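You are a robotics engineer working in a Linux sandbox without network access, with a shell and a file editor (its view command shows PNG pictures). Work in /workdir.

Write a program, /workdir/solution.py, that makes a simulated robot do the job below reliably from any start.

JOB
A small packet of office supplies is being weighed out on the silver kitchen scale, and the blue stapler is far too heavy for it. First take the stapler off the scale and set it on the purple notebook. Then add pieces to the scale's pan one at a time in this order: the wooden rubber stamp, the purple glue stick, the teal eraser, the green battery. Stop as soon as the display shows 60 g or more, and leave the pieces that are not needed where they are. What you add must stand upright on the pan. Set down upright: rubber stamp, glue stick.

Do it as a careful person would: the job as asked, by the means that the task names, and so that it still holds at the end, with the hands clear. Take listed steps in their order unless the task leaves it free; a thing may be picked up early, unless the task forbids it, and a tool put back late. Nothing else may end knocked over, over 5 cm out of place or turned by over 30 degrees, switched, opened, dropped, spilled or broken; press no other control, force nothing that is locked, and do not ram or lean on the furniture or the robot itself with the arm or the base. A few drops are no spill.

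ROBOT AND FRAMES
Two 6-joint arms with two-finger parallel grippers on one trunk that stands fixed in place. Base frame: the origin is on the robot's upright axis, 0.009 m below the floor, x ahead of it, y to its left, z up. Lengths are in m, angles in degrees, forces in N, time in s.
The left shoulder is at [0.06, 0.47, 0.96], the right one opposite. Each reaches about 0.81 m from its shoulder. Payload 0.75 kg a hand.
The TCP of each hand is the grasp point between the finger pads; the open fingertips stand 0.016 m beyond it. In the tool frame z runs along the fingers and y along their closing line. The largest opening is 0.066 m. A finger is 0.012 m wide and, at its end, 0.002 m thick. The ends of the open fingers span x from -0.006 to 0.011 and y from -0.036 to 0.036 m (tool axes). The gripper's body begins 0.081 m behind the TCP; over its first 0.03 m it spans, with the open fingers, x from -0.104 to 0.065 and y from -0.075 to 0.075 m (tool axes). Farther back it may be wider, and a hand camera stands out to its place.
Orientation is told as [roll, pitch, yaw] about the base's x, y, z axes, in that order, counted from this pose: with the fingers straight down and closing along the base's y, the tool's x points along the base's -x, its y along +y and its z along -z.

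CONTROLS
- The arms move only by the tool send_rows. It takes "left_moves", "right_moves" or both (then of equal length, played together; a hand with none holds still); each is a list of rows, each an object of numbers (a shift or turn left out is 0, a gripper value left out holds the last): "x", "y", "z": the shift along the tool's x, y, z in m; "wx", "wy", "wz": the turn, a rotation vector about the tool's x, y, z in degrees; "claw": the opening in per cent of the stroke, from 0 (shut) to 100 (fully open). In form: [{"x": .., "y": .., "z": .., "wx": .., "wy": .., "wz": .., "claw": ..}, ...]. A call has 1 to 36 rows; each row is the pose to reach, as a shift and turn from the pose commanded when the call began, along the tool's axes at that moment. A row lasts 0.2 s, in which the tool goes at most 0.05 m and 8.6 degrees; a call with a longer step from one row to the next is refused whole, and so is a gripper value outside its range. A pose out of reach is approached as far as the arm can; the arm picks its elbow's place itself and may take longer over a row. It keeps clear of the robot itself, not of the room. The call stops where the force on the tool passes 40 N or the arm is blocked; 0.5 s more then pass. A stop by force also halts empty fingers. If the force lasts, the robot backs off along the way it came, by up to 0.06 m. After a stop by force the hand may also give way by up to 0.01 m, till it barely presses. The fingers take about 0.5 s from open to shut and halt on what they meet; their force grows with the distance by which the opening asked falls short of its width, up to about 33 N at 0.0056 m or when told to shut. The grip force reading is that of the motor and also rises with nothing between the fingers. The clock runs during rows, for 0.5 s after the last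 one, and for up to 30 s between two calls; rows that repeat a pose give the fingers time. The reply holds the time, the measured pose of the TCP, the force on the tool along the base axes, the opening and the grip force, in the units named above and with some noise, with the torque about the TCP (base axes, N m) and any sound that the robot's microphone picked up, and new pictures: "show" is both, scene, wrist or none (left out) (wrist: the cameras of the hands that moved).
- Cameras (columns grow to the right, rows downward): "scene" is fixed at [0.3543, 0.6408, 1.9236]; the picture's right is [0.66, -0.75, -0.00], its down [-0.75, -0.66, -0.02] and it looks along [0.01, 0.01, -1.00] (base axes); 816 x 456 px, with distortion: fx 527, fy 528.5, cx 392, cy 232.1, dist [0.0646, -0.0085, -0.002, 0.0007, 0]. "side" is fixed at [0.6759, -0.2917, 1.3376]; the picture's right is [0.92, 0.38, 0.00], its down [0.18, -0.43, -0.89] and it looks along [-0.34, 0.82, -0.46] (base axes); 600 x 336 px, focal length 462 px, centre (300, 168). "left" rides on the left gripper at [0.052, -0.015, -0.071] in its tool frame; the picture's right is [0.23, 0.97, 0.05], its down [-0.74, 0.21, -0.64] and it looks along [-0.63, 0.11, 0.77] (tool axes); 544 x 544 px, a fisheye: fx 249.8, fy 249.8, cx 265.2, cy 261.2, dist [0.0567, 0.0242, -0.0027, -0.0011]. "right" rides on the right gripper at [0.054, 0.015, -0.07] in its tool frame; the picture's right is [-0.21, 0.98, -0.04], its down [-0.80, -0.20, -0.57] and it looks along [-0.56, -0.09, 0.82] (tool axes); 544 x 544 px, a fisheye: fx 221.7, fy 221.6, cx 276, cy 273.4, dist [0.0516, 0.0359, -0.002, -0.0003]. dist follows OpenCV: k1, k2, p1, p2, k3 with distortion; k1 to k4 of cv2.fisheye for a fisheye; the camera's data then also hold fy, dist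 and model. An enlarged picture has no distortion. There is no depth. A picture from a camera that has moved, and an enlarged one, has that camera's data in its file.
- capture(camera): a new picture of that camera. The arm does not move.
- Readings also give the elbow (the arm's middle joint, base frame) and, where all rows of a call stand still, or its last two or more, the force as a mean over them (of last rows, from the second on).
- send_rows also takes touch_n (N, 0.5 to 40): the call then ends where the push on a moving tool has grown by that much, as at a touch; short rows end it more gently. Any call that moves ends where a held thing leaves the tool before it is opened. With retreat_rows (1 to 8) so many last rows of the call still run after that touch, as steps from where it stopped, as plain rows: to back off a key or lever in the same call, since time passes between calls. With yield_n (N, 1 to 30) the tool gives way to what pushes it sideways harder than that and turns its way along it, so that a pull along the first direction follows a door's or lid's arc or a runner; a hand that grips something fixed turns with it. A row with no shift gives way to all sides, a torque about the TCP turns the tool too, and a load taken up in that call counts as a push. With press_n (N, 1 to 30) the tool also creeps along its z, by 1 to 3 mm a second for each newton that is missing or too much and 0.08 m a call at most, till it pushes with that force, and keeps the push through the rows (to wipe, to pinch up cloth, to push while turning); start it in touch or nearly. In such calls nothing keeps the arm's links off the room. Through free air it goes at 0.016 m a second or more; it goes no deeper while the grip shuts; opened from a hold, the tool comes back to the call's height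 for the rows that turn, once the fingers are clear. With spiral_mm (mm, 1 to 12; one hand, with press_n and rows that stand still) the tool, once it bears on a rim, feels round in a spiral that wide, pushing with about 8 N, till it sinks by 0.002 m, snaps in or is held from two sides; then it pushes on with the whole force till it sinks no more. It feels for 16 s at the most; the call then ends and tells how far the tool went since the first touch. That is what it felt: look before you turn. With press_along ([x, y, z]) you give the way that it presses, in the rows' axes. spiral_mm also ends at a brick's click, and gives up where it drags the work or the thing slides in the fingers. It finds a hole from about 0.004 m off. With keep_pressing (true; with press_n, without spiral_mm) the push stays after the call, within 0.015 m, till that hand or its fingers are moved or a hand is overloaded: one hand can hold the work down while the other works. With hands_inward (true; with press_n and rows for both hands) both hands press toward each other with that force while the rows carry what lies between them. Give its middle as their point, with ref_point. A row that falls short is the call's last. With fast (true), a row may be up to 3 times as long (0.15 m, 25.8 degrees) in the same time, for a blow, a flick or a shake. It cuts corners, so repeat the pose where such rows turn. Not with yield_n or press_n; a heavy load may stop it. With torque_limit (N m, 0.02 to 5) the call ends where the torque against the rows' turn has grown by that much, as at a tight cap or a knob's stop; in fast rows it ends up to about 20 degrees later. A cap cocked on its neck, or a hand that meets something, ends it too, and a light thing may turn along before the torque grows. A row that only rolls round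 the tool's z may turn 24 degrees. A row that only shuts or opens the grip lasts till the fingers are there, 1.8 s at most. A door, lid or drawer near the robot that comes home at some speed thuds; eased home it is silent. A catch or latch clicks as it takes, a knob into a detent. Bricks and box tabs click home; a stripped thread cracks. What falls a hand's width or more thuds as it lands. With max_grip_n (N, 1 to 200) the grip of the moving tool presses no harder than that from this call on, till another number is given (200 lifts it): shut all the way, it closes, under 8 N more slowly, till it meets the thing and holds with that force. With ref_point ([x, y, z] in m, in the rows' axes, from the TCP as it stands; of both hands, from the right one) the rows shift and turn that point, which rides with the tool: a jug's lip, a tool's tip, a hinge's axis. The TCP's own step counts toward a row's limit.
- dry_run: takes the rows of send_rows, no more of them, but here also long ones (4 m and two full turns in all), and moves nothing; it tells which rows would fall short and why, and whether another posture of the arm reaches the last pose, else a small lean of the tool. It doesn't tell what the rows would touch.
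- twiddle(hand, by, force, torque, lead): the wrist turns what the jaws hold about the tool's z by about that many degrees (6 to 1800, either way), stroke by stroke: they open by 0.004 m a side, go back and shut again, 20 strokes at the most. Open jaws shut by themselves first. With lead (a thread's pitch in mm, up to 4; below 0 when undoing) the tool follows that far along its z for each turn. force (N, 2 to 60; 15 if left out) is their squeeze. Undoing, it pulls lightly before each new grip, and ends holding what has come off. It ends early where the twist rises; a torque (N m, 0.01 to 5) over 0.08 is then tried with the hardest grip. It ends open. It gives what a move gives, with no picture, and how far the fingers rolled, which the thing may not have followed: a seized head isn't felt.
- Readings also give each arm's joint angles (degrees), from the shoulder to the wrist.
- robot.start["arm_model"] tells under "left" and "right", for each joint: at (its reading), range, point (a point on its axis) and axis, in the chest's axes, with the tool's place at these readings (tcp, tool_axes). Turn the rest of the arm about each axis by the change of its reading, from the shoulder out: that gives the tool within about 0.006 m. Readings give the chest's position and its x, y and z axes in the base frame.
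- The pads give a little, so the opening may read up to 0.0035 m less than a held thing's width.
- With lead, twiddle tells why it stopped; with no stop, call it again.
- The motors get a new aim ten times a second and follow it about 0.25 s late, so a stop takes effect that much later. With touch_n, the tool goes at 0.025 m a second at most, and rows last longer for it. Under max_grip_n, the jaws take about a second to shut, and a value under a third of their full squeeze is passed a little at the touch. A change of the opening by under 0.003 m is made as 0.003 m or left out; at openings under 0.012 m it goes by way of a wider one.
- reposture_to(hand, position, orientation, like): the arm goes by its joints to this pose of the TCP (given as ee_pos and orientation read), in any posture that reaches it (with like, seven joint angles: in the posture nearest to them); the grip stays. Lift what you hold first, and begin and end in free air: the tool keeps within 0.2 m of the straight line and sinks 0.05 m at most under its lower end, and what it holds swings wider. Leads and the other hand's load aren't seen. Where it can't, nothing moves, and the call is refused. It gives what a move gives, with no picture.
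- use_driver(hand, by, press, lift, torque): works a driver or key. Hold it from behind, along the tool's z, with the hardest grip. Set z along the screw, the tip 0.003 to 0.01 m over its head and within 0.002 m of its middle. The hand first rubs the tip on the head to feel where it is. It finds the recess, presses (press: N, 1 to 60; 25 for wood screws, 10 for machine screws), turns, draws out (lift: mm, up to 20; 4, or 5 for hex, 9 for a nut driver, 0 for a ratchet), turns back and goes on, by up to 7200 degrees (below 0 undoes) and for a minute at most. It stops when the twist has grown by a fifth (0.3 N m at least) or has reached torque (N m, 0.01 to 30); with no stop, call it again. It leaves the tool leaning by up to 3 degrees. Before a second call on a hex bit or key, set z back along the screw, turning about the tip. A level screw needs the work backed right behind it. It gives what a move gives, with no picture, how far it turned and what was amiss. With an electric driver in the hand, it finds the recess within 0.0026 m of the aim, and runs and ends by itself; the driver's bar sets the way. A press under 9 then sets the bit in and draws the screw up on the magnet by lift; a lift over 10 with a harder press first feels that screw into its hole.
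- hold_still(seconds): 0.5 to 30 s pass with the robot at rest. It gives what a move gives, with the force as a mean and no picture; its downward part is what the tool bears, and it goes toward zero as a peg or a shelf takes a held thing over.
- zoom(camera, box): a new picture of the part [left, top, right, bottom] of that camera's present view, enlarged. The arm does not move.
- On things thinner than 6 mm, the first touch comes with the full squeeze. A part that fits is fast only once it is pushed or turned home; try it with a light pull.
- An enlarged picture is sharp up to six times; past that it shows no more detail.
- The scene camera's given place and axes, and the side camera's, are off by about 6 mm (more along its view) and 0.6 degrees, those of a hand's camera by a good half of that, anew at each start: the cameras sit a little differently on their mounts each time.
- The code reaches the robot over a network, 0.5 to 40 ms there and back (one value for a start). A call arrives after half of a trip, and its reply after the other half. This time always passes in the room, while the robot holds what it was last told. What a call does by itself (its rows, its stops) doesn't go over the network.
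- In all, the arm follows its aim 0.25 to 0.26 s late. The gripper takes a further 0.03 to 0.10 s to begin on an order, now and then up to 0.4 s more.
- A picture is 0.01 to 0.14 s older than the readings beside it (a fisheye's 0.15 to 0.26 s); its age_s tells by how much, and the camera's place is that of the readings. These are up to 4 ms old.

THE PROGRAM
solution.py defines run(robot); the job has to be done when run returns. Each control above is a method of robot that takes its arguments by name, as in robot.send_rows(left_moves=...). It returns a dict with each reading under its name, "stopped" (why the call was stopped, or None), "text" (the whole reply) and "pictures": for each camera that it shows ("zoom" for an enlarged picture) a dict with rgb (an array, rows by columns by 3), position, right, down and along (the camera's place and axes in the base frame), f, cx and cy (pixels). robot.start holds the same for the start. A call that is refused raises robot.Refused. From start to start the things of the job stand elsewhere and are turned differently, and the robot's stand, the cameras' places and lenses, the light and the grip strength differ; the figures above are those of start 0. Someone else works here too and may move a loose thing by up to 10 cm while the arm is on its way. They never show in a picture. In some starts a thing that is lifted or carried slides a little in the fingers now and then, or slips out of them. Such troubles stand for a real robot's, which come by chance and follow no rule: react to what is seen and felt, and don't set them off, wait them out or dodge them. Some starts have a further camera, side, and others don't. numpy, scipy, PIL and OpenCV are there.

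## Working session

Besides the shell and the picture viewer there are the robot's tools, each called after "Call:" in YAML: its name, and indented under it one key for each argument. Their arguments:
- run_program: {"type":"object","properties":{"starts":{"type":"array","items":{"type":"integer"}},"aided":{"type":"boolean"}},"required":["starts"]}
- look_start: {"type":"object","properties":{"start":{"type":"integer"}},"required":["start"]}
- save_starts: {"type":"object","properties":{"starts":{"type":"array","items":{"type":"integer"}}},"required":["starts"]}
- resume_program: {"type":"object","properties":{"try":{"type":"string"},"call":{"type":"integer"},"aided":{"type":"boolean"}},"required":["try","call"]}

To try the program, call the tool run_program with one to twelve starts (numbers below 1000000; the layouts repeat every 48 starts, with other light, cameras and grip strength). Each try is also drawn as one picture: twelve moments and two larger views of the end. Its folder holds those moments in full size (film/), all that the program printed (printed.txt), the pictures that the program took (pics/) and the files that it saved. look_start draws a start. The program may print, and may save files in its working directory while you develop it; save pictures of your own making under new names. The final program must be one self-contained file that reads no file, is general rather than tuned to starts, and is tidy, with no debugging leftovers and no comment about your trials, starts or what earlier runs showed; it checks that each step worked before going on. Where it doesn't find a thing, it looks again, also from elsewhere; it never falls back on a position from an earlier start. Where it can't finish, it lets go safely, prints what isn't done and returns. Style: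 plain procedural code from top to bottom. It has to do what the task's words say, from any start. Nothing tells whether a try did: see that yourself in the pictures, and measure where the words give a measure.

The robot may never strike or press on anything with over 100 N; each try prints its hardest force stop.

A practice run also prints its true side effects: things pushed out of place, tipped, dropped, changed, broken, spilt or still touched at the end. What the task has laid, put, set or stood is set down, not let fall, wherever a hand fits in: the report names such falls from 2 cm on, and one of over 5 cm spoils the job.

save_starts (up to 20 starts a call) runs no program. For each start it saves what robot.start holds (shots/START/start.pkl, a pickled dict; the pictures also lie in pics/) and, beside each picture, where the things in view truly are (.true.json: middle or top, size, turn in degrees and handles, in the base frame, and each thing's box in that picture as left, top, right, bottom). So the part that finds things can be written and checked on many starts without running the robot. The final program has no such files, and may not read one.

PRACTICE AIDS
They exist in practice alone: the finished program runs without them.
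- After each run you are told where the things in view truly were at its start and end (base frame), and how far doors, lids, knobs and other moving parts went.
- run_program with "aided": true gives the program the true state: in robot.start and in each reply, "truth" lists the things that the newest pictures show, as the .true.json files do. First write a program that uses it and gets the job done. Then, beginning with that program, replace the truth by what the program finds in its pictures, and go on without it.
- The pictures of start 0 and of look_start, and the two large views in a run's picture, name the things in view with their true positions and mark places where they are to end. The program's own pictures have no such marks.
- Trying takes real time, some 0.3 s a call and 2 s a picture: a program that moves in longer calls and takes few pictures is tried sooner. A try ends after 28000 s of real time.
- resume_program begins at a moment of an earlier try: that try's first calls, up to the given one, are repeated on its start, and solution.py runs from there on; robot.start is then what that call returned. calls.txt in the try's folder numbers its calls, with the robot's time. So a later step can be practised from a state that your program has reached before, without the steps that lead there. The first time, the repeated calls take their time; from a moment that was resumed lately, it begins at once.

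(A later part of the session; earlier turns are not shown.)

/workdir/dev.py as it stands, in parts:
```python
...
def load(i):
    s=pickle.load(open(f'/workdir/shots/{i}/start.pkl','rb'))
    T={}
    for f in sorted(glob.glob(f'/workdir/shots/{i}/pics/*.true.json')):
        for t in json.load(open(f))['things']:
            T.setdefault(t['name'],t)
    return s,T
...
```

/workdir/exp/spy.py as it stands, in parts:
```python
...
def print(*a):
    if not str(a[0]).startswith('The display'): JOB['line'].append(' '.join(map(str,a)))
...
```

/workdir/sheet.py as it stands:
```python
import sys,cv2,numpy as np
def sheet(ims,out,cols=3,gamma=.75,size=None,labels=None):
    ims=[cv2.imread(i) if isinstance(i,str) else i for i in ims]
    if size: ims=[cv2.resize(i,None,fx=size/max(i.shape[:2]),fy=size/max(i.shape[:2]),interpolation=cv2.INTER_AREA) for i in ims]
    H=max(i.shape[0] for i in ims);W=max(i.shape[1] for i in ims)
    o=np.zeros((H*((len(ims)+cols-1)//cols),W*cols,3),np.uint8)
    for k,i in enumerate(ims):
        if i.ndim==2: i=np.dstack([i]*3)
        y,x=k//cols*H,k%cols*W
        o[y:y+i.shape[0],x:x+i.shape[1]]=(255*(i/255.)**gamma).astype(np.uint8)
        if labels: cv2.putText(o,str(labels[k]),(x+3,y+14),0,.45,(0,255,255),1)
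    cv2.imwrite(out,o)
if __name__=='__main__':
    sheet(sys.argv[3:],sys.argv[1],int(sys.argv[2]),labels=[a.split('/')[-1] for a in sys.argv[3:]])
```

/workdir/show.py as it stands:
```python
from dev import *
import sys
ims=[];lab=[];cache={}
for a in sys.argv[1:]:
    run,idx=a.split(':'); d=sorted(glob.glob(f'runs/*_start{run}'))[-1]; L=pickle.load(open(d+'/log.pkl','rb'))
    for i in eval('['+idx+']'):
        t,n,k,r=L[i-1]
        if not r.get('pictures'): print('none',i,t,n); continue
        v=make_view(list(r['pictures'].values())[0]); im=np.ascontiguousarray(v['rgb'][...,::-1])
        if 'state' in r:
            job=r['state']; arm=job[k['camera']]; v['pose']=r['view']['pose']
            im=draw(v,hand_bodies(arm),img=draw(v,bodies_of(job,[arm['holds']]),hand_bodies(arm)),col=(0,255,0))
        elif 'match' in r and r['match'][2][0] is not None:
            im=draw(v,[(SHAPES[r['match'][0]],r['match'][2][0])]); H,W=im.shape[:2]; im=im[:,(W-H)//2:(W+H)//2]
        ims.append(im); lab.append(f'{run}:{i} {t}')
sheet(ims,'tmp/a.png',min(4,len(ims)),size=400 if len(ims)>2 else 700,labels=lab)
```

Call:
run_program:
  starts: [162,165,166,167,168,169,170,171,172,173,174,175]

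```text
start 162: the program ran to its end; ended at 148 s after 140 calls; force stops 0; side effects: none; picture: runs/026_start162/film.png
truly, at the start (base frame, m): stapler middle [0.508, -0.091, 0.787], turned -98.0 degrees; notebook middle [0.44, 0.159, 0.759], turned -13.0 degrees; rubber stamp middle [0.243, -0.016, 0.792], turned -124.0 degrees; kitchen scale pan top [0.508, -0.091, 0.771], turned -98.0 degrees; glue stick middle [0.346, -0.278, 0.801], turned -74.0 degrees; stapler arm middle [0.501, -0.09, 0.809], turned to -0.0 degrees (shut 0.0, open 6.0); punch lever middle [0.448, -0.376, 0.818], turned to -0.0 degrees (shut 0.0, open 30.0); kitchen scale tare button middle [0.398, -0.132, 0.772], slid to -0.0 (shut 0.0, open 0.002); battery middle [0.434, -0.251, 0.76], turned -146.0 degrees; punch pins middle [0.415, -0.381, 0.794], slid to -0.0 (shut 0.0, open 0.008); eraser middle [0.286, -0.156, 0.758], turned -53.0 degrees; kitchen scale middle [0.49, -0.089, 0.762], turned -98.0 degrees; hole punch middle [0.439, -0.378, 0.776], turned -82.0 degrees; equals key middle [0.603, -0.347, 0.768], slid to -0.0 (shut 0.0, open 0.002); zero key middle [0.614, -0.322, 0.768], slid to -0.0 (shut 0.0, open 0.002); plus key middle [0.592, -0.371, 0.768], slid to -0.0 (shut 0.0, open 0.002)
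truly, at the end (base frame, m): stapler middle [0.424, 0.145, 0.782], turned -29.0 degrees; notebook middle [0.44, 0.159, 0.759], turned -13.0 degrees; rubber stamp middle [0.528, -0.079, 0.81], turned -82.0 degrees; kitchen scale pan top [0.508, -0.091, 0.771], turned -98.0 degrees; glue stick middle [0.478, -0.103, 0.819], turned -51.0 degrees; punch lever middle [0.448, -0.376, 0.818], turned to -0.0 degrees (shut 0.0, open 30.0); punch pins middle [0.415, -0.381, 0.794], slid to -0.0 (shut 0.0, open 0.008); hole punch middle [0.439, -0.378, 0.776], turned -82.0 degrees; battery middle [0.434, -0.251, 0.76], turned -146.0 degrees; plus key middle [0.592, -0.371, 0.768], slid to -0.0 (shut 0.0, open 0.002); eraser middle [0.286, -0.156, 0.758], turned -53.0 degrees; equals key middle [0.603, -0.347, 0.768], slid to -0.0 (shut 0.0, open 0.002); minus key middle [0.616, -0.382, 0.768], slid to -0.0 (shut 0.0, open 0.002)
truly, parts that move: stapler arm turns from 0 (shut) to 6 (open) degrees: -0 at the start, -0 to 0.1 on the way, -0 at the end; punch lever turns from 0 (shut) to 30 (open) degrees: -0 at the start, -0 to -0 on the way, -0 at the end; kitchen scale tare button slides from 0 (shut) to 2 (open) mm: -0 at the start, -0 to -0 on the way, -0 at the end; punch pins slides from 0 (shut) to 8 (open) mm: -0 at the start, -0 to -0 on the way, -0 at the end; equals key slides from 0 (shut) to 2 (open) mm: -0 at the start, -0 to -0 on the way, -0 at the end; zero key slides from 0 (shut) to 2 (open) mm: -0 at the start, -0 to -0 on the way, -0 at the end; plus key slides from 0 (shut) to 2 (open) mm: -0 at the start, -0 to -0 on the way, -0 at the end; minus key slides from 0 (shut) to 2 (open) mm: -0 at the start, -0 to -0 on the way, -0 at the end
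stapl r5 Xtake@20 stapl r5 g1 =0 | stamp r4 g0 =45 | glue  r2 g2 =85 | Done.

start 165: the program ran to its end; ended at 135 s after 123 calls; force stops 0; side effects: none; picture: runs/026_start165/film.png
truly, at the start (base frame, m): stapler middle [0.471, -0.047, 0.783], turned -101.0 degrees; notebook middle [0.386, 0.193, 0.755], turned -5.0 degrees; rubber stamp middle [0.301, 0.01, 0.788], turned 146.0 degrees; kitchen scale pan top [0.471, -0.047, 0.767], turned -101.0 degrees; glue stick middle [0.364, -0.29, 0.797], turned -30.0 degrees; punch lever middle [0.492, -0.324, 0.814], turned to -0.0 degrees (shut 0.0, open 30.0); punch pins middle [0.46, -0.314, 0.79], slid to -0.0 (shut 0.0, open 0.008); hole punch middle [0.483, -0.321, 0.772], turned -109.0 degrees; stapler arm middle [0.464, -0.045, 0.805], turned to -0.0 degrees (shut 0.0, open 6.0); battery middle [0.508, -0.179, 0.756], turned -90.0 degrees; kitchen scale tare button middle [0.358, -0.08, 0.768], slid to -0.0 (shut 0.0, open 0.002); eraser middle [0.278, -0.12, 0.754], turned -32.0 degrees; kitchen scale middle [0.453, -0.043, 0.758], turned -101.0 degrees; clear key middle [0.64, -0.29, 0.764], slid to -0.0 (shut 0.0, open 0.002); zero key middle [0.635, -0.317, 0.764], slid to -0.0 (shut 0.0, open 0.002); equals key middle [0.631, -0.343, 0.764], slid to -0.0 (shut 0.0, open 0.002)
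truly, at the end (base frame, m): stapler middle [0.391, 0.193, 0.778], turned -35.0 degrees; notebook middle [0.387, 0.193, 0.755], turned -5.0 degrees; rubber stamp middle [0.463, -0.011, 0.806], turned 139.0 degrees; kitchen scale pan top [0.471, -0.046, 0.767], turned -101.0 degrees; glue stick middle [0.453, -0.072, 0.815], turned -8.0 degrees; punch lever middle [0.492, -0.324, 0.814], turned to -0.0 degrees (shut 0.0, open 30.0); punch pins middle [0.46, -0.314, 0.79], slid to -0.0 (shut 0.0, open 0.008); hole punch middle [0.483, -0.321, 0.772], turned -109.0 degrees; document middle [0.566, 0.453, 0.75], its own corners [[0.444, 0.588, 0.749], [0.398, 0.383, 0.751], [0.687, 0.318, 0.749], [0.733, 0.523, 0.751]], 100% lying open; document middle [0.6, 0.485, 0.75], its own corners [[0.479, 0.621, 0.75], [0.431, 0.417, 0.749], [0.721, 0.349, 0.749], [0.768, 0.554, 0.755]], 100% lying open; stapler arm middle [0.387, 0.187, 0.8], turned to -0.0 degrees (shut 0.0, open 6.0)
truly, parts that move: punch lever turns from 0 (shut) to 30 (open) degrees: -0 at the start, -0 to -0 on the way, -0 at the end; punch pins slides from 0 (shut) to 8 (open) mm: -0 at the start, -0 to -0 on the way, -0 at the end; stapler arm turns from 0 (shut) to 6 (open) degrees: -0 at the start, -0 to 0.1 on the way, -0 at the end; kitchen scale tare button slides from 0 (shut) to 2 (open) mm: -0 at the start, -0 to -0 on the way, -0 at the end; clear key slides from 0 (shut) to 2 (open) mm: -0 at the start, -0 to -0 on the way, -0 at the end; zero key slides from 0 (shut) to 2 (open) mm: -0 at the start, -0 to -0 on the way, -0 at the end; equals key slides from 0 (shut) to 2 (open) mm: -0 at the start, -0 to -0 on the way, -0 at the end; one key slides from 0 (shut) to 2 (open) mm: -0 at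 the start, -0 to -0 on the way, -0 at the end
stapl l5 s23/1 g1 =0 | stamp r3 g1 =45 | glue  r2 g2 =85 | Done.

start 166: the program ran to its end; ended at 136 s after 125 calls; force stops 0; side effects: none; picture: runs/026_start166/film.png
truly, at the start (base frame, m): stapler middle [0.539, 0.026, 0.79], turned -108.0 degrees; notebook middle [0.438, 0.27, 0.763], turned -6.0 degrees; rubber stamp middle [0.317, 0.164, 0.795], turned -58.0 degrees; kitchen scale pan top [0.539, 0.026, 0.774], turned -108.0 degrees; glue stick middle [0.473, -0.107, 0.805], turned 30.0 degrees; stapler arm middle [0.533, 0.028, 0.813], turned to -0.0 degrees (shut 0.0, open 6.0); kitchen scale tare button middle [0.423, 0.005, 0.775], slid to -0.0 (shut 0.0, open 0.002); eraser middle [0.345, -0.059, 0.762], turned -72.0 degrees; kitchen scale middle [0.522, 0.032, 0.765], turned -108.0 degrees; punch pins middle [0.489, -0.251, 0.798], slid to -0.0 (shut 0.0, open 0.008); punch lever middle [0.521, -0.26, 0.822], turned to -0.0 degrees (shut 0.0, open 30.0); battery middle [0.529, -0.153, 0.763], turned -105.0 degrees; hole punch middle [0.512, -0.257, 0.78], turned -105.0 degrees
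truly, at the end (base frame, m): stapler middle [0.439, 0.273, 0.785], turned -156.0 degrees; notebook middle [0.438, 0.27, 0.763], turned -6.0 degrees; rubber stamp middle [0.534, 0.06, 0.813], turned -17.0 degrees; kitchen scale pan top [0.539, 0.026, 0.774], turned -108.0 degrees; glue stick middle [0.503, 0.009, 0.823], turned 29.0 degrees; stapler arm middle [0.436, 0.28, 0.808], turned to -0.0 degrees (shut 0.0, open 6.0); punch lever middle [0.521, -0.26, 0.822], turned to -0.0 degrees (shut 0.0, open 30.0); punch pins middle [0.489, -0.251, 0.798], slid to -0.0 (shut 0.0, open 0.008); hole punch middle [0.512, -0.257, 0.78], turned -105.0 degrees; document middle [0.619, 0.537, 0.757], its own corners [[0.495, 0.67, 0.756], [0.452, 0.465, 0.758], [0.743, 0.404, 0.756], [0.786, 0.61, 0.758]], 100% lying open
truly, parts that move: stapler arm turns from 0 (shut) to 6 (open) degrees: -0 at the start, -0 to -0 on the way, -0 at the end; kitchen scale tare button slides from 0 (shut) to 2 (open) mm: -0 at the start, -0 to -0 on the way, -0 at the end; punch pins slides from 0 (shut) to 8 (open) mm: -0 at the start, -0 to -0 on the way, -0 at the end; punch lever turns from 0 (shut) to 30 (open) degrees: -0 at the start, -0 to -0 on the way, -0 at the end; clear key slides from 0 (shut) to 2 (open) mm: -0 at the start, -0 to -0 on the way, -0 at the end; one key slides from 0 (shut) to 2 (open) mm: -0 at the start, -0 to -0 on the way, -0 at the end; four key slides from 0 (shut) to 2 (open) mm: -0 at the start, -0 to -0 on the way, -0 at the end; black clip jaw turns from 0 (shut) to 30 (open) degrees: -0 at the start, -0 to -0 on the way, -0 at the end
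stapl l5 s4/0 g2 =0 | stamp l4 g-1 =45 | glue  r3 g1 =85 | Done.

start 167: the program ran to its end; ended at 152 s after 138 calls; force stops 0; side effects: none; picture: runs/026_start167/film.png
truly, at the start (base frame, m): stapler middle [0.521, -0.009, 0.774], turned -107.0 degrees; notebook middle [0.449, 0.237, 0.747], turned -3.0 degrees; rubber stamp middle [0.228, 0.087, 0.779], turned 105.0 degrees; kitchen scale pan top [0.521, -0.009, 0.758], turned -107.0 degrees; glue stick middle [0.372, -0.13, 0.789], turned -110.0 degrees; kitchen scale tare button middle [0.406, -0.032, 0.759], slid to -0.0 (shut 0.0, open 0.002); eraser middle [0.303, -0.011, 0.746], turned -57.0 degrees; stapler arm middle [0.515, -0.007, 0.797], turned to -0.0 degrees (shut 0.0, open 6.0); punch lever middle [0.468, -0.284, 0.806], turned to -0.0 degrees (shut 0.0, open 30.0); kitchen scale middle [0.504, -0.004, 0.749], turned -107.0 degrees; punch pins middle [0.439, -0.301, 0.782], slid to -0.0 (shut 0.0, open 0.008); battery middle [0.534, -0.2, 0.747], turned -97.0 degrees; hole punch middle [0.46, -0.289, 0.764], turned -60.0 degrees; clear key middle [0.671, -0.243, 0.756], slid to -0.0 (shut 0.0, open 0.002); zero key middle [0.663, -0.269, 0.756], slid to -0.0 (shut 0.0, open 0.002); equals key middle [0.655, -0.295, 0.756], slid to -0.0 (shut 0.0, open 0.002)
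truly, at the end (base frame, m): stapler middle [0.451, 0.236, 0.769], turned -154.0 degrees; notebook middle [0.449, 0.237, 0.747], turned -3.0 degrees; rubber stamp middle [0.548, 0.015, 0.797], turned -151.0 degrees; kitchen scale pan top [0.521, -0.009, 0.758], turned -107.0 degrees; glue stick middle [0.499, -0.029, 0.807], turned -123.0 degrees; punch pins middle [0.439, -0.301, 0.782], slid to -0.0 (shut 0.0, open 0.008); punch lever middle [0.468, -0.284, 0.806], turned to -0.0 degrees (shut 0.0, open 30.0); hole punch middle [0.46, -0.289, 0.764], turned -60.0 degrees; stapler arm middle [0.448, 0.242, 0.792], turned to -0.0 degrees (shut 0.0, open 6.0)
truly, parts that move: kitchen scale tare button slides from 0 (shut) to 2 (open) mm: -0 at the start, -0 to -0 on the way, -0 at the end; stapler arm turns from 0 (shut) to 6 (open) degrees: -0 at the start, -0 to -0 on the way, -0 at the end; punch lever turns from 0 (shut) to 30 (open) degrees: -0 at the start, -0 to -0 on the way, -0 at the end; punch pins slides from 0 (shut) to 8 (open) mm: -0 at the start, -0 to -0 on the way, -0 at the end; clear key slides from 0 (shut) to 2 (open) mm: -0 at the start, -0 to -0 on the way, -0 at the end; zero key slides from 0 (shut) to 2 (open) mm: -0 at the start, -0 to -0 on the way, -0 at the end; equals key slides from 0 (shut) to 2 (open) mm: -0 at the start, -0 to -0 on the way, -0 at the end; one key slides from 0 (shut) to 2 (open) mm: -0 at the start, -0 to -0 on the way, -0 at the end
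stapl l6 s1/0 g1 =0 | stamp l6 g0 =45 | glue  r2 g5 =85 | Done.

start 168: the program ran to its end; ended at 140 s after 138 calls; force stops 0; side effects: none; picture: runs/026_start168/film.png
truly, at the start (base frame, m): stapler middle [0.521, -0.025, 0.789], turned -82.0 degrees; notebook middle [0.444, 0.221, 0.761], turned -6.0 degrees; rubber stamp middle [0.287, 0.017, 0.794], turned -129.0 degrees; kitchen scale pan top [0.521, -0.025, 0.773], turned -82.0 degrees; glue stick middle [0.425, -0.16, 0.803], turned -83.0 degrees; kitchen scale tare button middle [0.426, -0.094, 0.774], slid to -0.0 (shut 0.0, open 0.002); eraser middle [0.323, -0.07, 0.761], turned -134.0 degrees; stapler arm middle [0.515, -0.026, 0.812], turned to -0.0 degrees (shut 0.0, open 6.0); kitchen scale middle [0.503, -0.028, 0.764], turned -82.0 degrees; battery middle [0.472, -0.215, 0.762], turned -108.0 degrees; punch lever middle [0.51, -0.316, 0.821], turned to -0.0 degrees (shut 0.0, open 30.0); hole punch middle [0.501, -0.317, 0.778], turned -89.0 degrees; clear key middle [0.641, -0.217, 0.77], slid to -0.0 (shut 0.0, open 0.002); zero key middle [0.631, -0.242, 0.77], slid to -0.0 (shut 0.0, open 0.002); equals key middle [0.621, -0.267, 0.77], slid to -0.0 (shut 0.0, open 0.002); plus key middle [0.612, -0.292, 0.77], slid to -0.0 (shut 0.0, open 0.002)
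truly, at the end (base frame, m): stapler middle [0.448, 0.217, 0.784], turned -47.0 degrees; notebook middle [0.444, 0.221, 0.761], turned -6.0 degrees; rubber stamp middle [0.53, 0.006, 0.812], turned 170.0 degrees; kitchen scale pan top [0.521, -0.025, 0.773], turned -82.0 degrees; glue stick middle [0.497, -0.058, 0.821], turned -82.0 degrees; punch lever middle [0.51, -0.316, 0.821], turned to -0.0 degrees (shut 0.0, open 30.0); hole punch middle [0.501, -0.317, 0.778], turned -89.0 degrees; battery middle [0.472, -0.215, 0.762], turned -108.0 degrees; stapler arm middle [0.443, 0.212, 0.807], turned to -0.0 degrees (shut 0.0, open 6.0)
truly, parts that move: kitchen scale tare button slides from 0 (shut) to 2 (open) mm: -0 at the start, -0 to -0 on the way, -0 at the end; stapler arm turns from 0 (shut) to 6 (open) degrees: -0 at the start, -0 to -0 on the way, -0 at the end; punch lever turns from 0 (shut) to 30 (open) degrees: -0 at the start, -0 to -0 on the way, -0 at the end; clear key slides from 0 (shut) to 2 (open) mm: -0 at the start, -0 to -0 on the way, -0 at the end; zero key slides from 0 (shut) to 2 (open) mm: -0 at the start, -0 to -0 on the way, -0 at the end; equals key slides from 0 (shut) to 2 (open) mm: -0 at the start, -0 to -0 on the way, -0 at the end; plus key slides from 0 (shut) to 2 (open) mm: -0 at the start, -0 to -0 on the way, -0 at the end; punch pins slides from 0 (shut) to 8 (open) mm: -0 at the start, -0 to -0 on the way, -0 at the end
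stapl l8 g0 =0 | stamp r5 g3 =45 | glue  r2 g1 =85 | Done.

start 169: the program ran to its end; ended at 132 s after 134 calls; force stops 0; side effects: none; picture: runs/026_start169/film.png
truly, at the start (base frame, m): stapler middle [0.527, 0.035, 0.775], turned -80.0 degrees; notebook middle [0.413, 0.253, 0.747], turned 5.0 degrees; rubber stamp middle [0.319, 0.09, 0.78], turned 118.0 degrees; kitchen scale pan top [0.527, 0.035, 0.759], turned -80.0 degrees; glue stick middle [0.396, -0.172, 0.789], turned 71.0 degrees; eraser middle [0.344, -0.054, 0.747], turned -112.0 degrees; kitchen scale tare button middle [0.434, -0.038, 0.76], slid to -0.0 (shut 0.0, open 0.002); stapler arm middle [0.52, 0.034, 0.797], turned to -0.0 degrees (shut 0.0, open 6.0); battery middle [0.465, -0.141, 0.748], turned -113.0 degrees; kitchen scale middle [0.509, 0.032, 0.75], turned -80.0 degrees; punch lever middle [0.522, -0.27, 0.806], turned to -0.0 degrees (shut 0.0, open 30.0); hole punch middle [0.513, -0.268, 0.764], turned -101.0 degrees; plus key middle [0.661, -0.203, 0.756], slid to -0.0 (shut 0.0, open 0.002)
truly, at the end (base frame, m): stapler middle [0.418, 0.25, 0.77], turned -25.0 degrees; notebook middle [0.413, 0.253, 0.747], turned 5.0 degrees; rubber stamp middle [0.521, 0.064, 0.798], turned 145.0 degrees; kitchen scale pan top [0.527, 0.035, 0.759], turned -80.0 degrees; glue stick middle [0.504, 0.002, 0.807], turned 52.0 degrees; punch lever middle [0.522, -0.27, 0.806], turned to -0.0 degrees (shut 0.0, open 30.0); punch pins middle [0.489, -0.264, 0.783], slid to -0.0 (shut 0.0, open 0.008); stapler arm middle [0.415, 0.244, 0.792], turned to -0.0 degrees (shut 0.0, open 6.0); document middle [0.56, 0.534, 0.742], its own corners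 [[0.427, 0.658, 0.741], [0.399, 0.45, 0.743], [0.693, 0.41, 0.741], [0.721, 0.618, 0.743]], 100% lying open; hole punch middle [0.513, -0.268, 0.764], turned -101.0 degrees; document middle [0.591, 0.569, 0.742], its own corners [[0.46, 0.694, 0.742], [0.429, 0.486, 0.741], [0.723, 0.443, 0.741], [0.753, 0.651, 0.747]], 100% lying open
truly, parts that move: kitchen scale tare button slides from 0 (shut) to 2 (open) mm: -0 at the start, -0 to -0 on the way, -0 at the end; stapler arm turns from 0 (shut) to 6 (open) degrees: -0 at the start, -0 to -0 on the way, -0 at the end; punch lever turns from 0 (shut) to 30 (open) degrees: -0 at the start, -0 to -0 on the way, -0 at the end; plus key slides from 0 (shut) to 2 (open) mm: -0 at the start, -0 to -0 on the way, -0 at the end; punch pins slides from 0 (shut) to 8 (open) mm: -0 at the start, -0 to -0 on the way, -0 at the end; equals key slides from 0 (shut) to 2 (open) mm: -0 at the start, -0 to -0 on the way, -0 at the end; zero key slides from 0 (shut) to 2 (open) mm: -0 at the start, -0 to -0 on the way, -0 at the end; clear key slides from 0 (shut) to 2 (open) mm: -0 at the start, -0 to -0 on the way, -0 at the end
stapl l4 s2/1 g2 =0 | stamp l4 g1 =45 | glue  r4 g-2 =85 | Done.

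start 170: the program ran to its end; ended at 152 s after 124 calls; force stops 0; side effects: none; picture: runs/026_start170/film.png
truly, at the start (base frame, m): stapler middle [0.509, -0.039, 0.783], turned -78.0 degrees; notebook middle [0.401, 0.176, 0.755], turned 6.0 degrees; rubber stamp middle [0.218, 0.009, 0.788], turned 1.0 degrees; kitchen scale pan top [0.509, -0.039, 0.767], turned -78.0 degrees; glue stick middle [0.4, -0.198, 0.797], turned 59.0 degrees; eraser middle [0.294, -0.086, 0.755], turned -81.0 degrees; kitchen scale tare button middle [0.418, -0.114, 0.768], slid to -0.0 (shut 0.0, open 0.002); stapler arm middle [0.503, -0.04, 0.806], turned to -0.0 degrees (shut 0.0, open 6.0); kitchen scale middle [0.492, -0.043, 0.758], turned -78.0 degrees; punch lever middle [0.53, -0.328, 0.815], turned to -0.0 degrees (shut 0.0, open 30.0); battery middle [0.581, -0.187, 0.756], turned -72.0 degrees; hole punch middle [0.521, -0.326, 0.772], turned -100.0 degrees
truly, at the end (base frame, m): stapler middle [0.407, 0.147, 0.778], turned -40.0 degrees; notebook middle [0.401, 0.176, 0.755], turned 6.0 degrees; rubber stamp middle [0.515, -0.005, 0.806], turned -139.0 degrees; kitchen scale pan top [0.509, -0.039, 0.767], turned -78.0 degrees; glue stick middle [0.49, -0.074, 0.815], turned 45.0 degrees; punch lever middle [0.53, -0.328, 0.815], turned to -0.0 degrees (shut 0.0, open 30.0); hole punch middle [0.521, -0.326, 0.772], turned -100.0 degrees; document middle [0.543, 0.465, 0.75], its own corners [[0.406, 0.585, 0.749], [0.385, 0.376, 0.751], [0.68, 0.346, 0.749], [0.701, 0.555, 0.751]], 100% lying open; document middle [0.573, 0.501, 0.75], its own corners [[0.437, 0.622, 0.75], [0.414, 0.413, 0.749], [0.709, 0.381, 0.75],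 [0.732, 0.589, 0.755]], 100% lying open; document middle [0.593, 0.576, 0.75], its own corners [[0.449, 0.688, 0.751], [0.44, 0.478, 0.749], [0.737, 0.465, 0.75], [0.746, 0.675, 0.756]], 100% lying open; document middle [0.61, 0.552, 0.75], its own corners [[0.481, 0.679, 0.753], [0.446, 0.472, 0.749], [0.739, 0.424, 0.75], [0.774, 0.631, 0.753]], 100% lying open
truly, parts that move: kitchen scale tare button slides from 0 (shut) to 2 (open) mm: -0 at the start, -0 to -0 on the way, -0 at the end; stapler arm turns from 0 (shut) to 6 (open) degrees: -0 at the start, -0 to -0 on the way, -0 at the end; punch lever turns from 0 (shut) to 30 (open) degrees: -0 at the start, -0 to -0 on the way, -0 at the end; clear key slides from 0 (shut) to 2 (open) mm: -0 at the start, -0 to -0 on the way, -0 at the end; zero key slides from 0 (shut) to 2 (open) mm: -0 at the start, -0 to -0 on the way, -0 at the end; one key slides from 0 (shut) to 2 (open) mm: -0 at the start, -0 to -0 on the way, -0 at the end; equals key slides from 0 (shut) to 2 (open) mm: -0 at the start, -0 to -0 on the way, -0 at the end; two key slides from 0 (shut) to 2 (open) mm: -0 at the start, -0 to -0 on the way, -0 at the end
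stapl r4 g2 =0 | stamp r8 g-0 =45 | glue  r2 g2 =85 | Done.

start 171: the program ran to its end; ended at 137 s after 121 calls; force stops 0; side effects: none; picture: runs/026_start171/film.png
truly, at the start (base frame, m): stapler middle [0.581, -0.007, 0.784], turned -95.0 degrees; notebook middle [0.454, 0.224, 0.756], turned 2.0 degrees; rubber stamp middle [0.315, 0.026, 0.789], turned 142.0 degrees; kitchen scale pan top [0.581, -0.007, 0.768], turned -95.0 degrees; glue stick middle [0.483, -0.228, 0.798], turned 153.0 degrees; eraser middle [0.343, -0.117, 0.756], turned -86.0 degrees; stapler arm middle [0.574, -0.006, 0.807], turned to -0.0 degrees (shut 0.0, open 6.0); kitchen scale tare button middle [0.473, -0.053, 0.769], slid to -0.0 (shut 0.0, open 0.002); kitchen scale middle [0.563, -0.005, 0.759], turned -95.0 degrees; punch lever middle [0.571, -0.297, 0.816], turned to -0.0 degrees (shut 0.0, open 30.0); battery middle [0.602, -0.197, 0.757], turned -103.0 degrees; hole punch middle [0.562, -0.295, 0.773], turned -107.0 degrees; document middle [0.604, 0.494, 0.751], its own corners [[0.47, 0.617, 0.75], [0.444, 0.409, 0.752], [0.738, 0.372, 0.75], [0.764, 0.58, 0.752]], 100% lying open; document middle [0.709, 0.402, 0.751], its own corners [[0.529, 0.429, 0.751], [0.623, 0.241, 0.753], [0.888, 0.375, 0.754], [0.794, 0.562, 0.754]], 100% lying open; document middle [0.732, 0.385, 0.752], its own corners [[0.552, 0.411, 0.753], [0.648, 0.224, 0.751], [0.912, 0.359, 0.755], [0.817, 0.546, 0.753]], 100% lying open
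truly, at the end (base frame, m): stapler middle [0.461, 0.216, 0.779], turned -42.0 degrees; notebook middle [0.454, 0.224, 0.756], turned 3.0 degrees; rubber stamp middle [0.566, 0.023, 0.807], turned -171.0 degrees; kitchen scale pan top [0.581, -0.007, 0.768], turned -95.0 degrees; glue stick middle [0.579, -0.051, 0.816], turned -133.0 degrees; punch pins middle [0.539, -0.288, 0.792], slid to -0.0 (shut 0.0, open 0.008); punch lever middle [0.571, -0.297, 0.816], turned to -0.0 degrees (shut 0.0, open 30.0); hole punch middle [0.562, -0.295, 0.773], turned -107.0 degrees; document middle [0.604, 0.494, 0.751], its own corners [[0.47, 0.617, 0.75], [0.444, 0.409, 0.752], [0.738, 0.372, 0.75], [0.764, 0.58, 0.752]], 100% lying open; stapler arm middle [0.456, 0.211, 0.802], turned to -0.0 degrees (shut 0.0, open 6.0)
truly, parts that move: stapler arm turns from 0 (shut) to 6 (open) degrees: -0 at the start, -0 to -0 on the way, -0 at the end; kitchen scale tare button slides from 0 (shut) to 2 (open) mm: -0 at the start, -0 to -0 on the way, -0 at the end; punch lever turns from 0 (shut) to 30 (open) degrees: -0 at the start, -0 to -0 on the way, -0 at the end; clear key slides from 0 (shut) to 2 (open) mm: -0 at the start, -0 to -0 on the way, -0 at the end; one key slides from 0 (shut) to 2 (open) mm: -0 at the start, -0 to -0 on the way, -0 at the end; black clip jaw turns from 0 (shut) to 30 (open) degrees: -0 at the start, -0 to -0 on the way, -0 at the end; zero key slides from 0 (shut) to 2 (open) mm: -0 at the start, -0 to -0 on the way, -0 at the end; four key slides from 0 (shut) to 2 (open) mm: -0 at the start, -0 to -0 on the way, -0 at the end
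stapl l7 g1 =0 | stamp l5 g-0 =45 | glue  r4 g1 =85 | Done.

start 172: the program ran to its end; ended at 172 s after 150 calls; force stops 2, the hardest at 40 N; side effects: none; picture: runs/026_start172/film.png
truly, at the start (base frame, m): stapler middle [0.573, -0.057, 0.774], turned -92.0 degrees; notebook middle [0.456, 0.19, 0.747], turned -5.0 degrees; rubber stamp middle [0.245, -0.038, 0.779], turned 10.0 degrees; kitchen scale pan top [0.573, -0.057, 0.758], turned -92.0 degrees; glue stick middle [0.461, -0.219, 0.789], turned -18.0 degrees; punch lever middle [0.543, -0.344, 0.806], turned to -0.0 degrees (shut 0.0, open 30.0); eraser middle [0.363, -0.163, 0.746], turned -56.0 degrees; kitchen scale tare button middle [0.468, -0.109, 0.759], slid to -0.0 (shut 0.0, open 0.002); hole punch middle [0.534, -0.341, 0.764], turned -107.0 degrees; battery middle [0.568, -0.182, 0.747], turned -106.0 degrees; stapler arm middle [0.567, -0.057, 0.797], turned to -0.0 degrees (shut 0.0, open 6.0); kitchen scale middle [0.555, -0.056, 0.749], turned -92.0 degrees; clear key middle [0.651, -0.305, 0.756], slid to -0.0 (shut 0.0, open 0.002); zero key middle [0.648, -0.332, 0.756], slid to -0.0 (shut 0.0, open 0.002); equals key middle [0.644, -0.358, 0.756], slid to -0.0 (shut 0.0, open 0.002); plus key middle [0.641, -0.385, 0.756], slid to -0.0 (shut 0.0, open 0.002)
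truly, at the end (base frame, m): stapler middle [0.458, 0.192, 0.769], turned -47.0 degrees; notebook middle [0.456, 0.19, 0.747], turned -5.0 degrees; rubber stamp middle [0.574, -0.041, 0.797], turned -77.0 degrees; kitchen scale pan top [0.573, -0.057, 0.758], turned -92.0 degrees; glue stick middle [0.543, -0.1, 0.807], turned -9.0 degrees; punch lever middle [0.543, -0.344, 0.806], turned to -0.0 degrees (shut 0.0, open 30.0); hole punch middle [0.534, -0.341, 0.764], turned -107.0 degrees; eraser middle [0.363, -0.163, 0.746], turned -56.0 degrees
truly, parts that move: punch lever turns from 0 (shut) to 30 (open) degrees: -0 at the start, -0 to -0 on the way, -0 at the end; kitchen scale tare button slides from 0 (shut) to 2 (open) mm: -0 at the start, -0 to -0 on the way, -0 at the end; stapler arm turns from 0 (shut) to 6 (open) degrees: -0 at the start, -0 to -0 on the way, -0 at the end; clear key slides from 0 (shut) to 2 (open) mm: -0 at the start, -0 to -0 on the way, -0 at the end; zero key slides from 0 (shut) to 2 (open) mm: -0 at the start, -0 to -0 on the way, -0 at the end; equals key slides from 0 (shut) to 2 (open) mm: -0 at the start, -0 to -0 on the way, -0 at the end; plus key slides from 0 (shut) to 2 (open) mm: -0 at the start, -0 to -0 on the way, -0 at the end; one key slides from 0 (shut) to 2 (open) mm: -0 at the start, -0 to -0 on the way, -0 at the end
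stapl r10 doubt@24 doubt@26 STOP 26 carry stopped in row 8 (right hand): the force Xcarry@27 STOP 28 lower stopped in row 3 (right hand): the force g42 stapl l4 g1 =0 | stamp r6 g2 =45 | glue  r4 g2 =85 | Done.

start 173: the program ran to its end; ended at 124 s after 123 calls; force stops 0; side effects: none; picture: runs/026_start173/film.png
truly, at the start (base frame, m): stapler middle [0.603, -0.15, 0.792], turned -79.0 degrees; notebook middle [0.531, 0.078, 0.764], turned -6.0 degrees; rubber stamp middle [0.332, -0.117, 0.797], turned -46.0 degrees; kitchen scale pan top [0.603, -0.15, 0.776], turned -79.0 degrees; glue stick middle [0.437, -0.269, 0.806], turned -83.0 degrees; punch lever middle [0.558, -0.442, 0.824], turned to -0.0 degrees (shut 0.0, open 30.0); eraser middle [0.381, -0.226, 0.764], turned -84.0 degrees; kitchen scale tare button middle [0.511, -0.223, 0.777], slid to -0.0 (shut 0.0, open 0.002); hole punch middle [0.549, -0.438, 0.781], turned -112.0 degrees; battery middle [0.568, -0.307, 0.765], turned -107.0 degrees; stapler arm middle [0.597, -0.151, 0.815], turned to -0.0 degrees (shut 0.0, open 6.0); kitchen scale middle [0.586, -0.153, 0.767], turned -79.0 degrees; clear key middle [0.685, -0.427, 0.773], slid to -0.0 (shut 0.0, open 0.002); one key middle [0.708, -0.414, 0.773], slid to -0.0 (shut 0.0, open 0.002); zero key middle [0.698, -0.451, 0.773], slid to -0.0 (shut 0.0, open 0.002); two key middle [0.721, -0.438, 0.773], slid to -0.0 (shut 0.0, open 0.002)
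truly, at the end (base frame, m): stapler middle [0.53, 0.048, 0.787], turned -51.0 degrees; notebook middle [0.531, 0.078, 0.764], turned -6.0 degrees; rubber stamp middle [0.615, -0.134, 0.815], turned -34.0 degrees; kitchen scale pan top [0.603, -0.15, 0.776], turned -79.0 degrees; glue stick middle [0.579, -0.183, 0.824], turned -91.0 degrees; punch lever middle [0.558, -0.442, 0.824], turned to -0.0 degrees (shut 0.0, open 30.0); hole punch middle [0.549, -0.438, 0.781], turned -112.0 degrees; eraser middle [0.381, -0.226, 0.764], turned -84.0 degrees; kitchen scale tare button middle [0.511, -0.223, 0.777], slid to -0.0 (shut 0.0, open 0.002); battery middle [0.568, -0.307, 0.765], turned -107.0 degrees
truly, parts that move: punch lever turns from 0 (shut) to 30 (open) degrees: -0 at the start, -0 to -0 on the way, -0 at the end; kitchen scale tare button slides from 0 (shut) to 2 (open) mm: -0 at the start, -0 to -0 on the way, -0 at the end; stapler arm turns from 0 (shut) to 6 (open) degrees: -0 at the start, -0 to -0 on the way, -0 at the end; clear key slides from 0 (shut) to 2 (open) mm: -0 at the start, -0 to -0 on the way, -0 at the end; one key slides from 0 (shut) to 2 (open) mm: -0 at the start, -0 to -0 on the way, -0 at the end; zero key slides from 0 (shut) to 2 (open) mm: -0 at the start, -0 to -0 on the way, -0 at the end; two key slides from 0 (shut) to 2 (open) mm: -0 at the start, -0 to -0 on the way, -0 at the end; punch pins slides from 0 (shut) to 8 (open) mm: -0 at the start, -0 to -0 on the way, -0 at the end
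stapl r4 g2 =0 | stamp r5 g-1 =45 | glue  r2 g0 =85 | Done.

start 174: the program ran to its end; ended at 135 s after 128 calls; force stops 0; side effects: none; picture: runs/026_start174/film.png
truly, at the start (base frame, m): stapler middle [0.529, -0.103, 0.781], turned -87.0 degrees; notebook middle [0.445, 0.138, 0.753], turned -5.0 degrees; rubber stamp middle [0.252, -0.012, 0.786], turned 61.0 degrees; kitchen scale pan top [0.529, -0.103, 0.765], turned -87.0 degrees; glue stick middle [0.332, -0.31, 0.795], turned -97.0 degrees; kitchen scale tare button middle [0.428, -0.164, 0.766], slid to -0.0 (shut 0.0, open 0.002); eraser middle [0.304, -0.16, 0.753], turned -49.0 degrees; stapler arm middle [0.522, -0.103, 0.804], turned to -0.0 degrees (shut 0.0, open 6.0); punch lever middle [0.518, -0.364, 0.813], turned to -0.0 degrees (shut 0.0, open 30.0); punch pins middle [0.494, -0.387, 0.789], slid to -0.0 (shut 0.0, open 0.008); kitchen scale middle [0.511, -0.104, 0.756], turned -87.0 degrees; battery middle [0.549, -0.26, 0.754], turned -54.0 degrees; hole punch middle [0.511, -0.371, 0.77], turned -46.0 degrees; clear key middle [0.654, -0.334, 0.762], slid to -0.0 (shut 0.0, open 0.002); zero key middle [0.645, -0.359, 0.762], slid to -0.0 (shut 0.0, open 0.002); equals key middle [0.636, -0.385, 0.762], slid to -0.0 (shut 0.0, open 0.002)
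truly, at the end (base frame, m): stapler middle [0.447, 0.123, 0.776], turned -35.0 degrees; notebook middle [0.445, 0.138, 0.753], turned -5.0 degrees; rubber stamp middle [0.541, -0.088, 0.804], turned 64.0 degrees; kitchen scale pan top [0.529, -0.103, 0.765], turned -87.0 degrees; glue stick middle [0.503, -0.149, 0.813], turned -96.0 degrees; punch pins middle [0.494, -0.387, 0.789], slid to -0.0 (shut 0.0, open 0.008); punch lever middle [0.518, -0.364, 0.813], turned to -0.0 degrees (shut 0.0, open 30.0); hole punch middle [0.511, -0.371, 0.77], turned -46.0 degrees; eraser middle [0.304, -0.16, 0.753], turned -49.0 degrees; kitchen scale tare button middle [0.428, -0.164, 0.766], slid to -0.0 (shut 0.0, open 0.002); plus key middle [0.627, -0.41, 0.762], slid to -0.0 (shut 0.0, open 0.002); battery middle [0.549, -0.26, 0.754], turned -54.0 degrees
truly, parts that move: kitchen scale tare button slides from 0 (shut) to 2 (open) mm: -0 at the start, -0 to -0 on the way, -0 at the end; stapler arm turns from 0 (shut) to 6 (open) degrees: -0 at the start, -0 to -0 on the way, -0 at the end; punch lever turns from 0 (shut) to 30 (open) degrees: -0 at the start, -0 to -0 on the way, -0 at the end; punch pins slides from 0 (shut) to 8 (open) mm: -0 at the start, -0 to -0 on the way, -0 at the end; clear key slides from 0 (shut) to 2 (open) mm: -0 at the start, -0 to -0 on the way, -0 at the end; zero key slides from 0 (shut) to 2 (open) mm: -0 at the start, -0 to -0 on the way, -0 at the end; equals key slides from 0 (shut) to 2 (open) mm: -0 at the start, -0 to -0 on the way, -0 at the end; plus key slides from 0 (shut) to 2 (open) mm: -0 at the start, -0 to -0 on the way, -0 at the end
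stapl r4 g2 =0 | stamp r4 g-1 =45 | glue  r3 g1 =85 | Done.

start 175: the program ran to its end; ended at 143 s after 139 calls; force stops 0; side effects: none; picture: runs/026_start175/film.png
truly, at the start (base frame, m): stapler middle [0.541, 0.088, 0.791], turned -78.0 degrees; notebook middle [0.405, 0.298, 0.763], turned 1.0 degrees; rubber stamp middle [0.324, 0.117, 0.796], turned 2.0 degrees; kitchen scale pan top [0.541, 0.088, 0.775], turned -78.0 degrees; glue stick middle [0.368, -0.146, 0.805], turned 93.0 degrees; eraser middle [0.324, -0.027, 0.763], turned -117.0 degrees; stapler arm middle [0.535, 0.086, 0.813], turned to -0.0 degrees (shut 0.0, open 6.0); kitchen scale tare button middle [0.451, 0.012, 0.776], slid to -0.0 (shut 0.0, open 0.002); kitchen scale middle [0.524, 0.084, 0.766], turned -78.0 degrees; punch lever middle [0.54, -0.198, 0.822], turned to -0.0 degrees (shut 0.0, open 30.0); punch pins middle [0.508, -0.207, 0.799], slid to -0.0 (shut 0.0, open 0.008); hole punch middle [0.531, -0.201, 0.78], turned -74.0 degrees; battery middle [0.568, -0.09, 0.764], turned -111.0 degrees; document middle [0.572, 0.583, 0.758], its own corners [[0.44, 0.707, 0.757], [0.411, 0.499, 0.759], [0.705, 0.458, 0.757], [0.734, 0.666, 0.759]], 100% lying open; document middle [0.675, 0.488, 0.758], its own corners [[0.496, 0.518, 0.758], [0.588, 0.329, 0.759], [0.855, 0.459, 0.761], [0.763, 0.648, 0.761]], 100% lying open; document middle [0.699, 0.471, 0.759], its own corners [[0.519, 0.5, 0.759], [0.612, 0.312, 0.758], [0.878, 0.442, 0.762], [0.786, 0.631, 0.76]], 100% lying open
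truly, at the end (base frame, m): stapler middle [0.409, 0.295, 0.786], turned -27.0 degrees; notebook middle [0.405, 0.298, 0.763], turned 1.0 degrees; rubber stamp middle [0.55, 0.121, 0.814], turned 27.0 degrees; kitchen scale pan top [0.541, 0.088, 0.775], turned -78.0 degrees; glue stick middle [0.519, 0.052, 0.823], turned 159.0 degrees; stapler arm middle [0.406, 0.289, 0.808], turned to -0.0 degrees (shut 0.0, open 6.0); document middle [0.572, 0.583, 0.758], its own corners [[0.44, 0.707, 0.757], [0.411, 0.499, 0.759], [0.705, 0.458, 0.757], [0.734, 0.666, 0.759]], 100% lying open; punch pins middle [0.508, -0.207, 0.799], slid to -0.0 (shut 0.0, open 0.008); punch lever middle [0.54, -0.198, 0.822], turned to -0.0 degrees (shut 0.0, open 30.0); document middle [0.604, 0.617, 0.758], its own corners [[0.472, 0.743, 0.758], [0.441, 0.535, 0.757], [0.735, 0.492, 0.757], [0.766, 0.699, 0.763]], 100% lying open
truly, parts that move: stapler arm turns from 0 (shut) to 6 (open) degrees: -0 at the start, -0 to -0 on the way, -0 at the end; kitchen scale tare button slides from 0 (shut) to 2 (open) mm: -0 at the start, -0 to -0 on the way, -0 at the end; punch lever turns from 0 (shut) to 30 (open) degrees: -0 at the start, -0 to -0 on the way, -0 at the end; punch pins slides from 0 (shut) to 8 (open) mm: -0 at the start, -0 to -0 on the way, -0 at the end; clear key slides from 0 (shut) to 2 (open) mm: -0 at the start, -0 to -0 on the way, -0 at the end; one key slides from 0 (shut) to 2 (open) mm: -0 at the start, -0 to -0 on the way, -0 at the end; four key slides from 0 (shut) to 2 (open) mm: -0 at the start, -0 to -0 on the way, -0 at the end; zero key slides from 0 (shut) to 2 (open) mm: -0 at the start, -0 to -0 on the way, -0 at the end
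stapl l3 s1/0 g1 =0 | stamp l3 g-2 =45 | glue  r6 g0 =85 | Done.
```

```bash
cd /workdir && head -24 runs/026_start172/trace.txt | cut -c1-260; cat > tmp/calls.py <<'E'
from dev import *
import sys
run,a,b=sys.argv[1:4]
L=pickle.load(open(sorted(glob.glob(f'runs/*_start{run}'))[-1]+'/log.pkl','rb'))
for i in range(int(a)-1,int(b)):
    t,n,k,r=L[i]
    if n=='send_rows':
        h='right' if 'right_moves' in k else 'left'
        print(i+1,t,len(k[h+'_moves']),r[h+'_ee_pos'],r[h+'_orientation'],'F',r[h+'_contact_force'],'o',r[h+'_opening'],r[h+'_grip_force'],'j',r[h+'_joint angles'],r['stopped'])
E
python -c "exec(open('tmp/calls.py').read())" 172 12 32; python show.py 172:14,16,18,21,24,26
```

```text
 11 survey True L0.744 sl90 ne99 sp95 ge98 sm100 es69 bt96  scale[559 -60] noteb[465 185] stapl[577 -60] glue [ 465 -223] stamp[249 -41] erase[ 366 -166] batte[ 598 -192]L
 11 PLAN stapler right c10.0 lean 50 to [432 157 757]
 13 look r 0.97 [-2 -1 -3] [ 0  1 -1] sight stapler 0.97 [0 0]
 15 look r 0.94 [-4 -1 -3] [ 0  0 -1] sight stapler 1.00 [0 0]
 17 look r 0.70 [-3 -2 -2] [ 0  1 -1] sight stapler 0.73 [0 0]
 20 look r 0.49 [-3 -2 -2] [ 0  1 -1]
 22 look r 0.62 [-3 -2 -1] [ 0  1 -1] held 0.29 0.29/0.29 tilt 1 h 36 o 31.3 sup 0.00/0
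 24 look r 0.93 [-4 -3 -2] [ 0  1 -1] held 0.29 0.05/0.05 tilt 0 h 33 o 31.3 sup 0.00/0
 26 look r 0.84 [-2 -7  1] [0 1 0] held 0.29 0.07/0.07 tilt 1 h 59 o 31.3 sup 1.00/21
 27 STOP stopped in row 8 (right hand): the force on the tool passed its limit at 40 N (the readings are from after the stop); the commanded pose is now the measured one
 27 FAIL carry
 29 STOP stopped in row 3 (right hand): the force on the tool passed its limit at 40 N (the readings are from after the stop); the commanded pose is now the measured one
 29 lowered gap 42.5
 40 survey True L0.744 sl93 ne79 sp99 ge97 sm100 es70 bt97  scale[559 -60] noteb[463 186] stapl[517 121] glue [ 465 -223] stamp[249 -41] erase[ 366 -166] batte[ 550 -179]L
 40 PLAN stapler left c4.3 lean 25 to [463 186 757]
 42 look l 0.98 [3 2 4] [0 2 0] sight stapler 1.00 [0 0]
 44 look l 0.97 [3 2 4] [-1  2 -1] sight stapler 0.99 [0 0]
 46 look l 0.99 [3 1 2] [-1  1 -1] sight stapler 0.97 [0 0]
 52 look l 0.83 [3 1 3] [-1  1 -1]
 54 look l 1.00 [3 1 2] [-1  1 -1] held 0.71 0.77/0.77 tilt 0 h 33 o 29.9 sup 1.00/7
 56 look l 0.97 [ 4 -1  3] [-1  1 -1] held 0.71 0.70/0.70 tilt 0 h 31 o 29.9 sup 1.00/27
 58 look l 0.85 [ 5 -1  4] [-1  1 -1] held 0.71 0.68/0.68 tilt 0 h 31 o 29.9 sup 0.85/20 sight notebook 0.85 [0 0]
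 61 look l 0.89 [ 5 -1  4] [-1  1 -1] held 0.71 0.66/0.66 tilt 0 h 22 o 29.9 sup 0.89/18
 65 lowered gap 0.8
12 take 26 [0.5648, -0.0603, 0.9123] [0.3, -49.9, -2.3] F [3.9, 4.4, 5.9] o 0.066 0.1 j [49.7, 45.8, 0.0, 60.7, -51.2, 50.4, 77.8] None
14 take 6 [0.5663, -0.0595, 0.8654] [1.4, -51.4, -3.5] F [3.5, 4.0, 4.3] o 0.066 0.0 j [49.9, 49.8, 0.0, 63.4, -58.0, 46.3, 87.2] None
16 take 5 [0.568, -0.0584, 0.828] [2.0, -50.6, -3.7] F [-14.9, -14.9, 4.9] o 0.066 0.1 j [49.5, 53.7, 0.0, 62.9, -59.7, 43.8, 90.5] None
18 take 4 [0.5685, -0.0582, 0.8034] [1.4, -50.4, -3.8] F [-13.6, -16.1, 5.6] o 0.066 0.0 j [49.6, 56.9, 0.0, 61.6, -61.2, 43.5, 92.7] None
19 take 4 [0.5683, -0.0563, 0.804] [1.6, -50.7, -3.6] F [-6.2, -5.8, 5.3] o 0.0313 32.7 j [49.7, 56.9, 0.0, 61.6, -61.6, 43.3, 93.0] None
21 carry 3 [0.5673, -0.058, 0.8222] [1.0, -50.4, -3.3] F [17.4, 18.4, -11.6] o 0.0313 32.8 j [49.7, 54.7, 0.0, 62.1, -59.5, 44.5, 90.3] None
23 carry 8 [0.5685, 0.0101, 0.8198] [1.4, -51.0, 12.7] F [-11.3, -15.2, 4.0] o 0.0313 33.2 j [50.9, 60.2, 0.0, 51.6, -52.7, 35.5, 72.9] None
25 carry 9 [0.5499, 0.0772, 0.8427] [1.3, -51.0, 33.0] F [-16.5, -24.9, 3.5] o 0.0313 33.1 j [51.7, 62.8, 0.0, 41.7, -28.1, 28.7, 37.0] None
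27 carry 8 [0.5069, 0.1214, 0.8398] [0.5, -50.7, 49.3] F [-19.1, -26.5, 1.3] o 0.0313 32.9 j [53.7, 64.0, 0.0, 39.8, -6.9, 25.8, 9.0] stopped in row 8 (right hand): the force on the tool passed its limit at 40 N (the readings are from after the stop); the commanded pose is now the measured one
28 lower 3 [0.5088, 0.1216, 0.8372] [0.1, -50.7, 49.5] F [-20.4, -28.2, 2.4] o 0.0313 33.2 j [53.7, 64.7, 0.0, 39.0, -7.2, 25.9, 9.2] None
29 lower 3 [0.5078, 0.1213, 0.8392] [0.8, -51.3, 48.8] F [-6.9, -10.4, 1.4] o 0.0313 32.6 j [53.7, 63.8, 0.0, 40.6, -7.1, 24.6, 9.5] stopped in row 3 (right hand): the force on the tool passed its limit at 40 N (the readings are from after the stop); the commanded pose is now the measured one
30 let_go 4 [0.5076, 0.1213, 0.8391] [1.1, -51.2, 48.6] F [-6.9, -9.5, -0.2] o 0.066 0.1 j [53.7, 63.8, 0.0, 40.6, -6.9, 24.6, 9.5] None
31 let_go 9 [0.5076, 0.12, 0.9124] [0.9, -51.5, 48.5] F [-1.7, -3.1, -8.2] o 0.066 0.0 j [53.7, 58.1, 0.0, 37.9, -5.8, 32.7, 8.1] None
32 park 31 [0.3052, -0.4685, 1.0608] [0.6, -0.5, 0.3] F [12.0, 1.6, 5.1] o 0.066 0.0 j [-0.1, -21.8, 0.0, 111.8, 0.6, 89.6, -0.5] None
none 14 take send_rows
none 16 take send_rows
none 18 take send_rows
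none 21 carry send_rows
```

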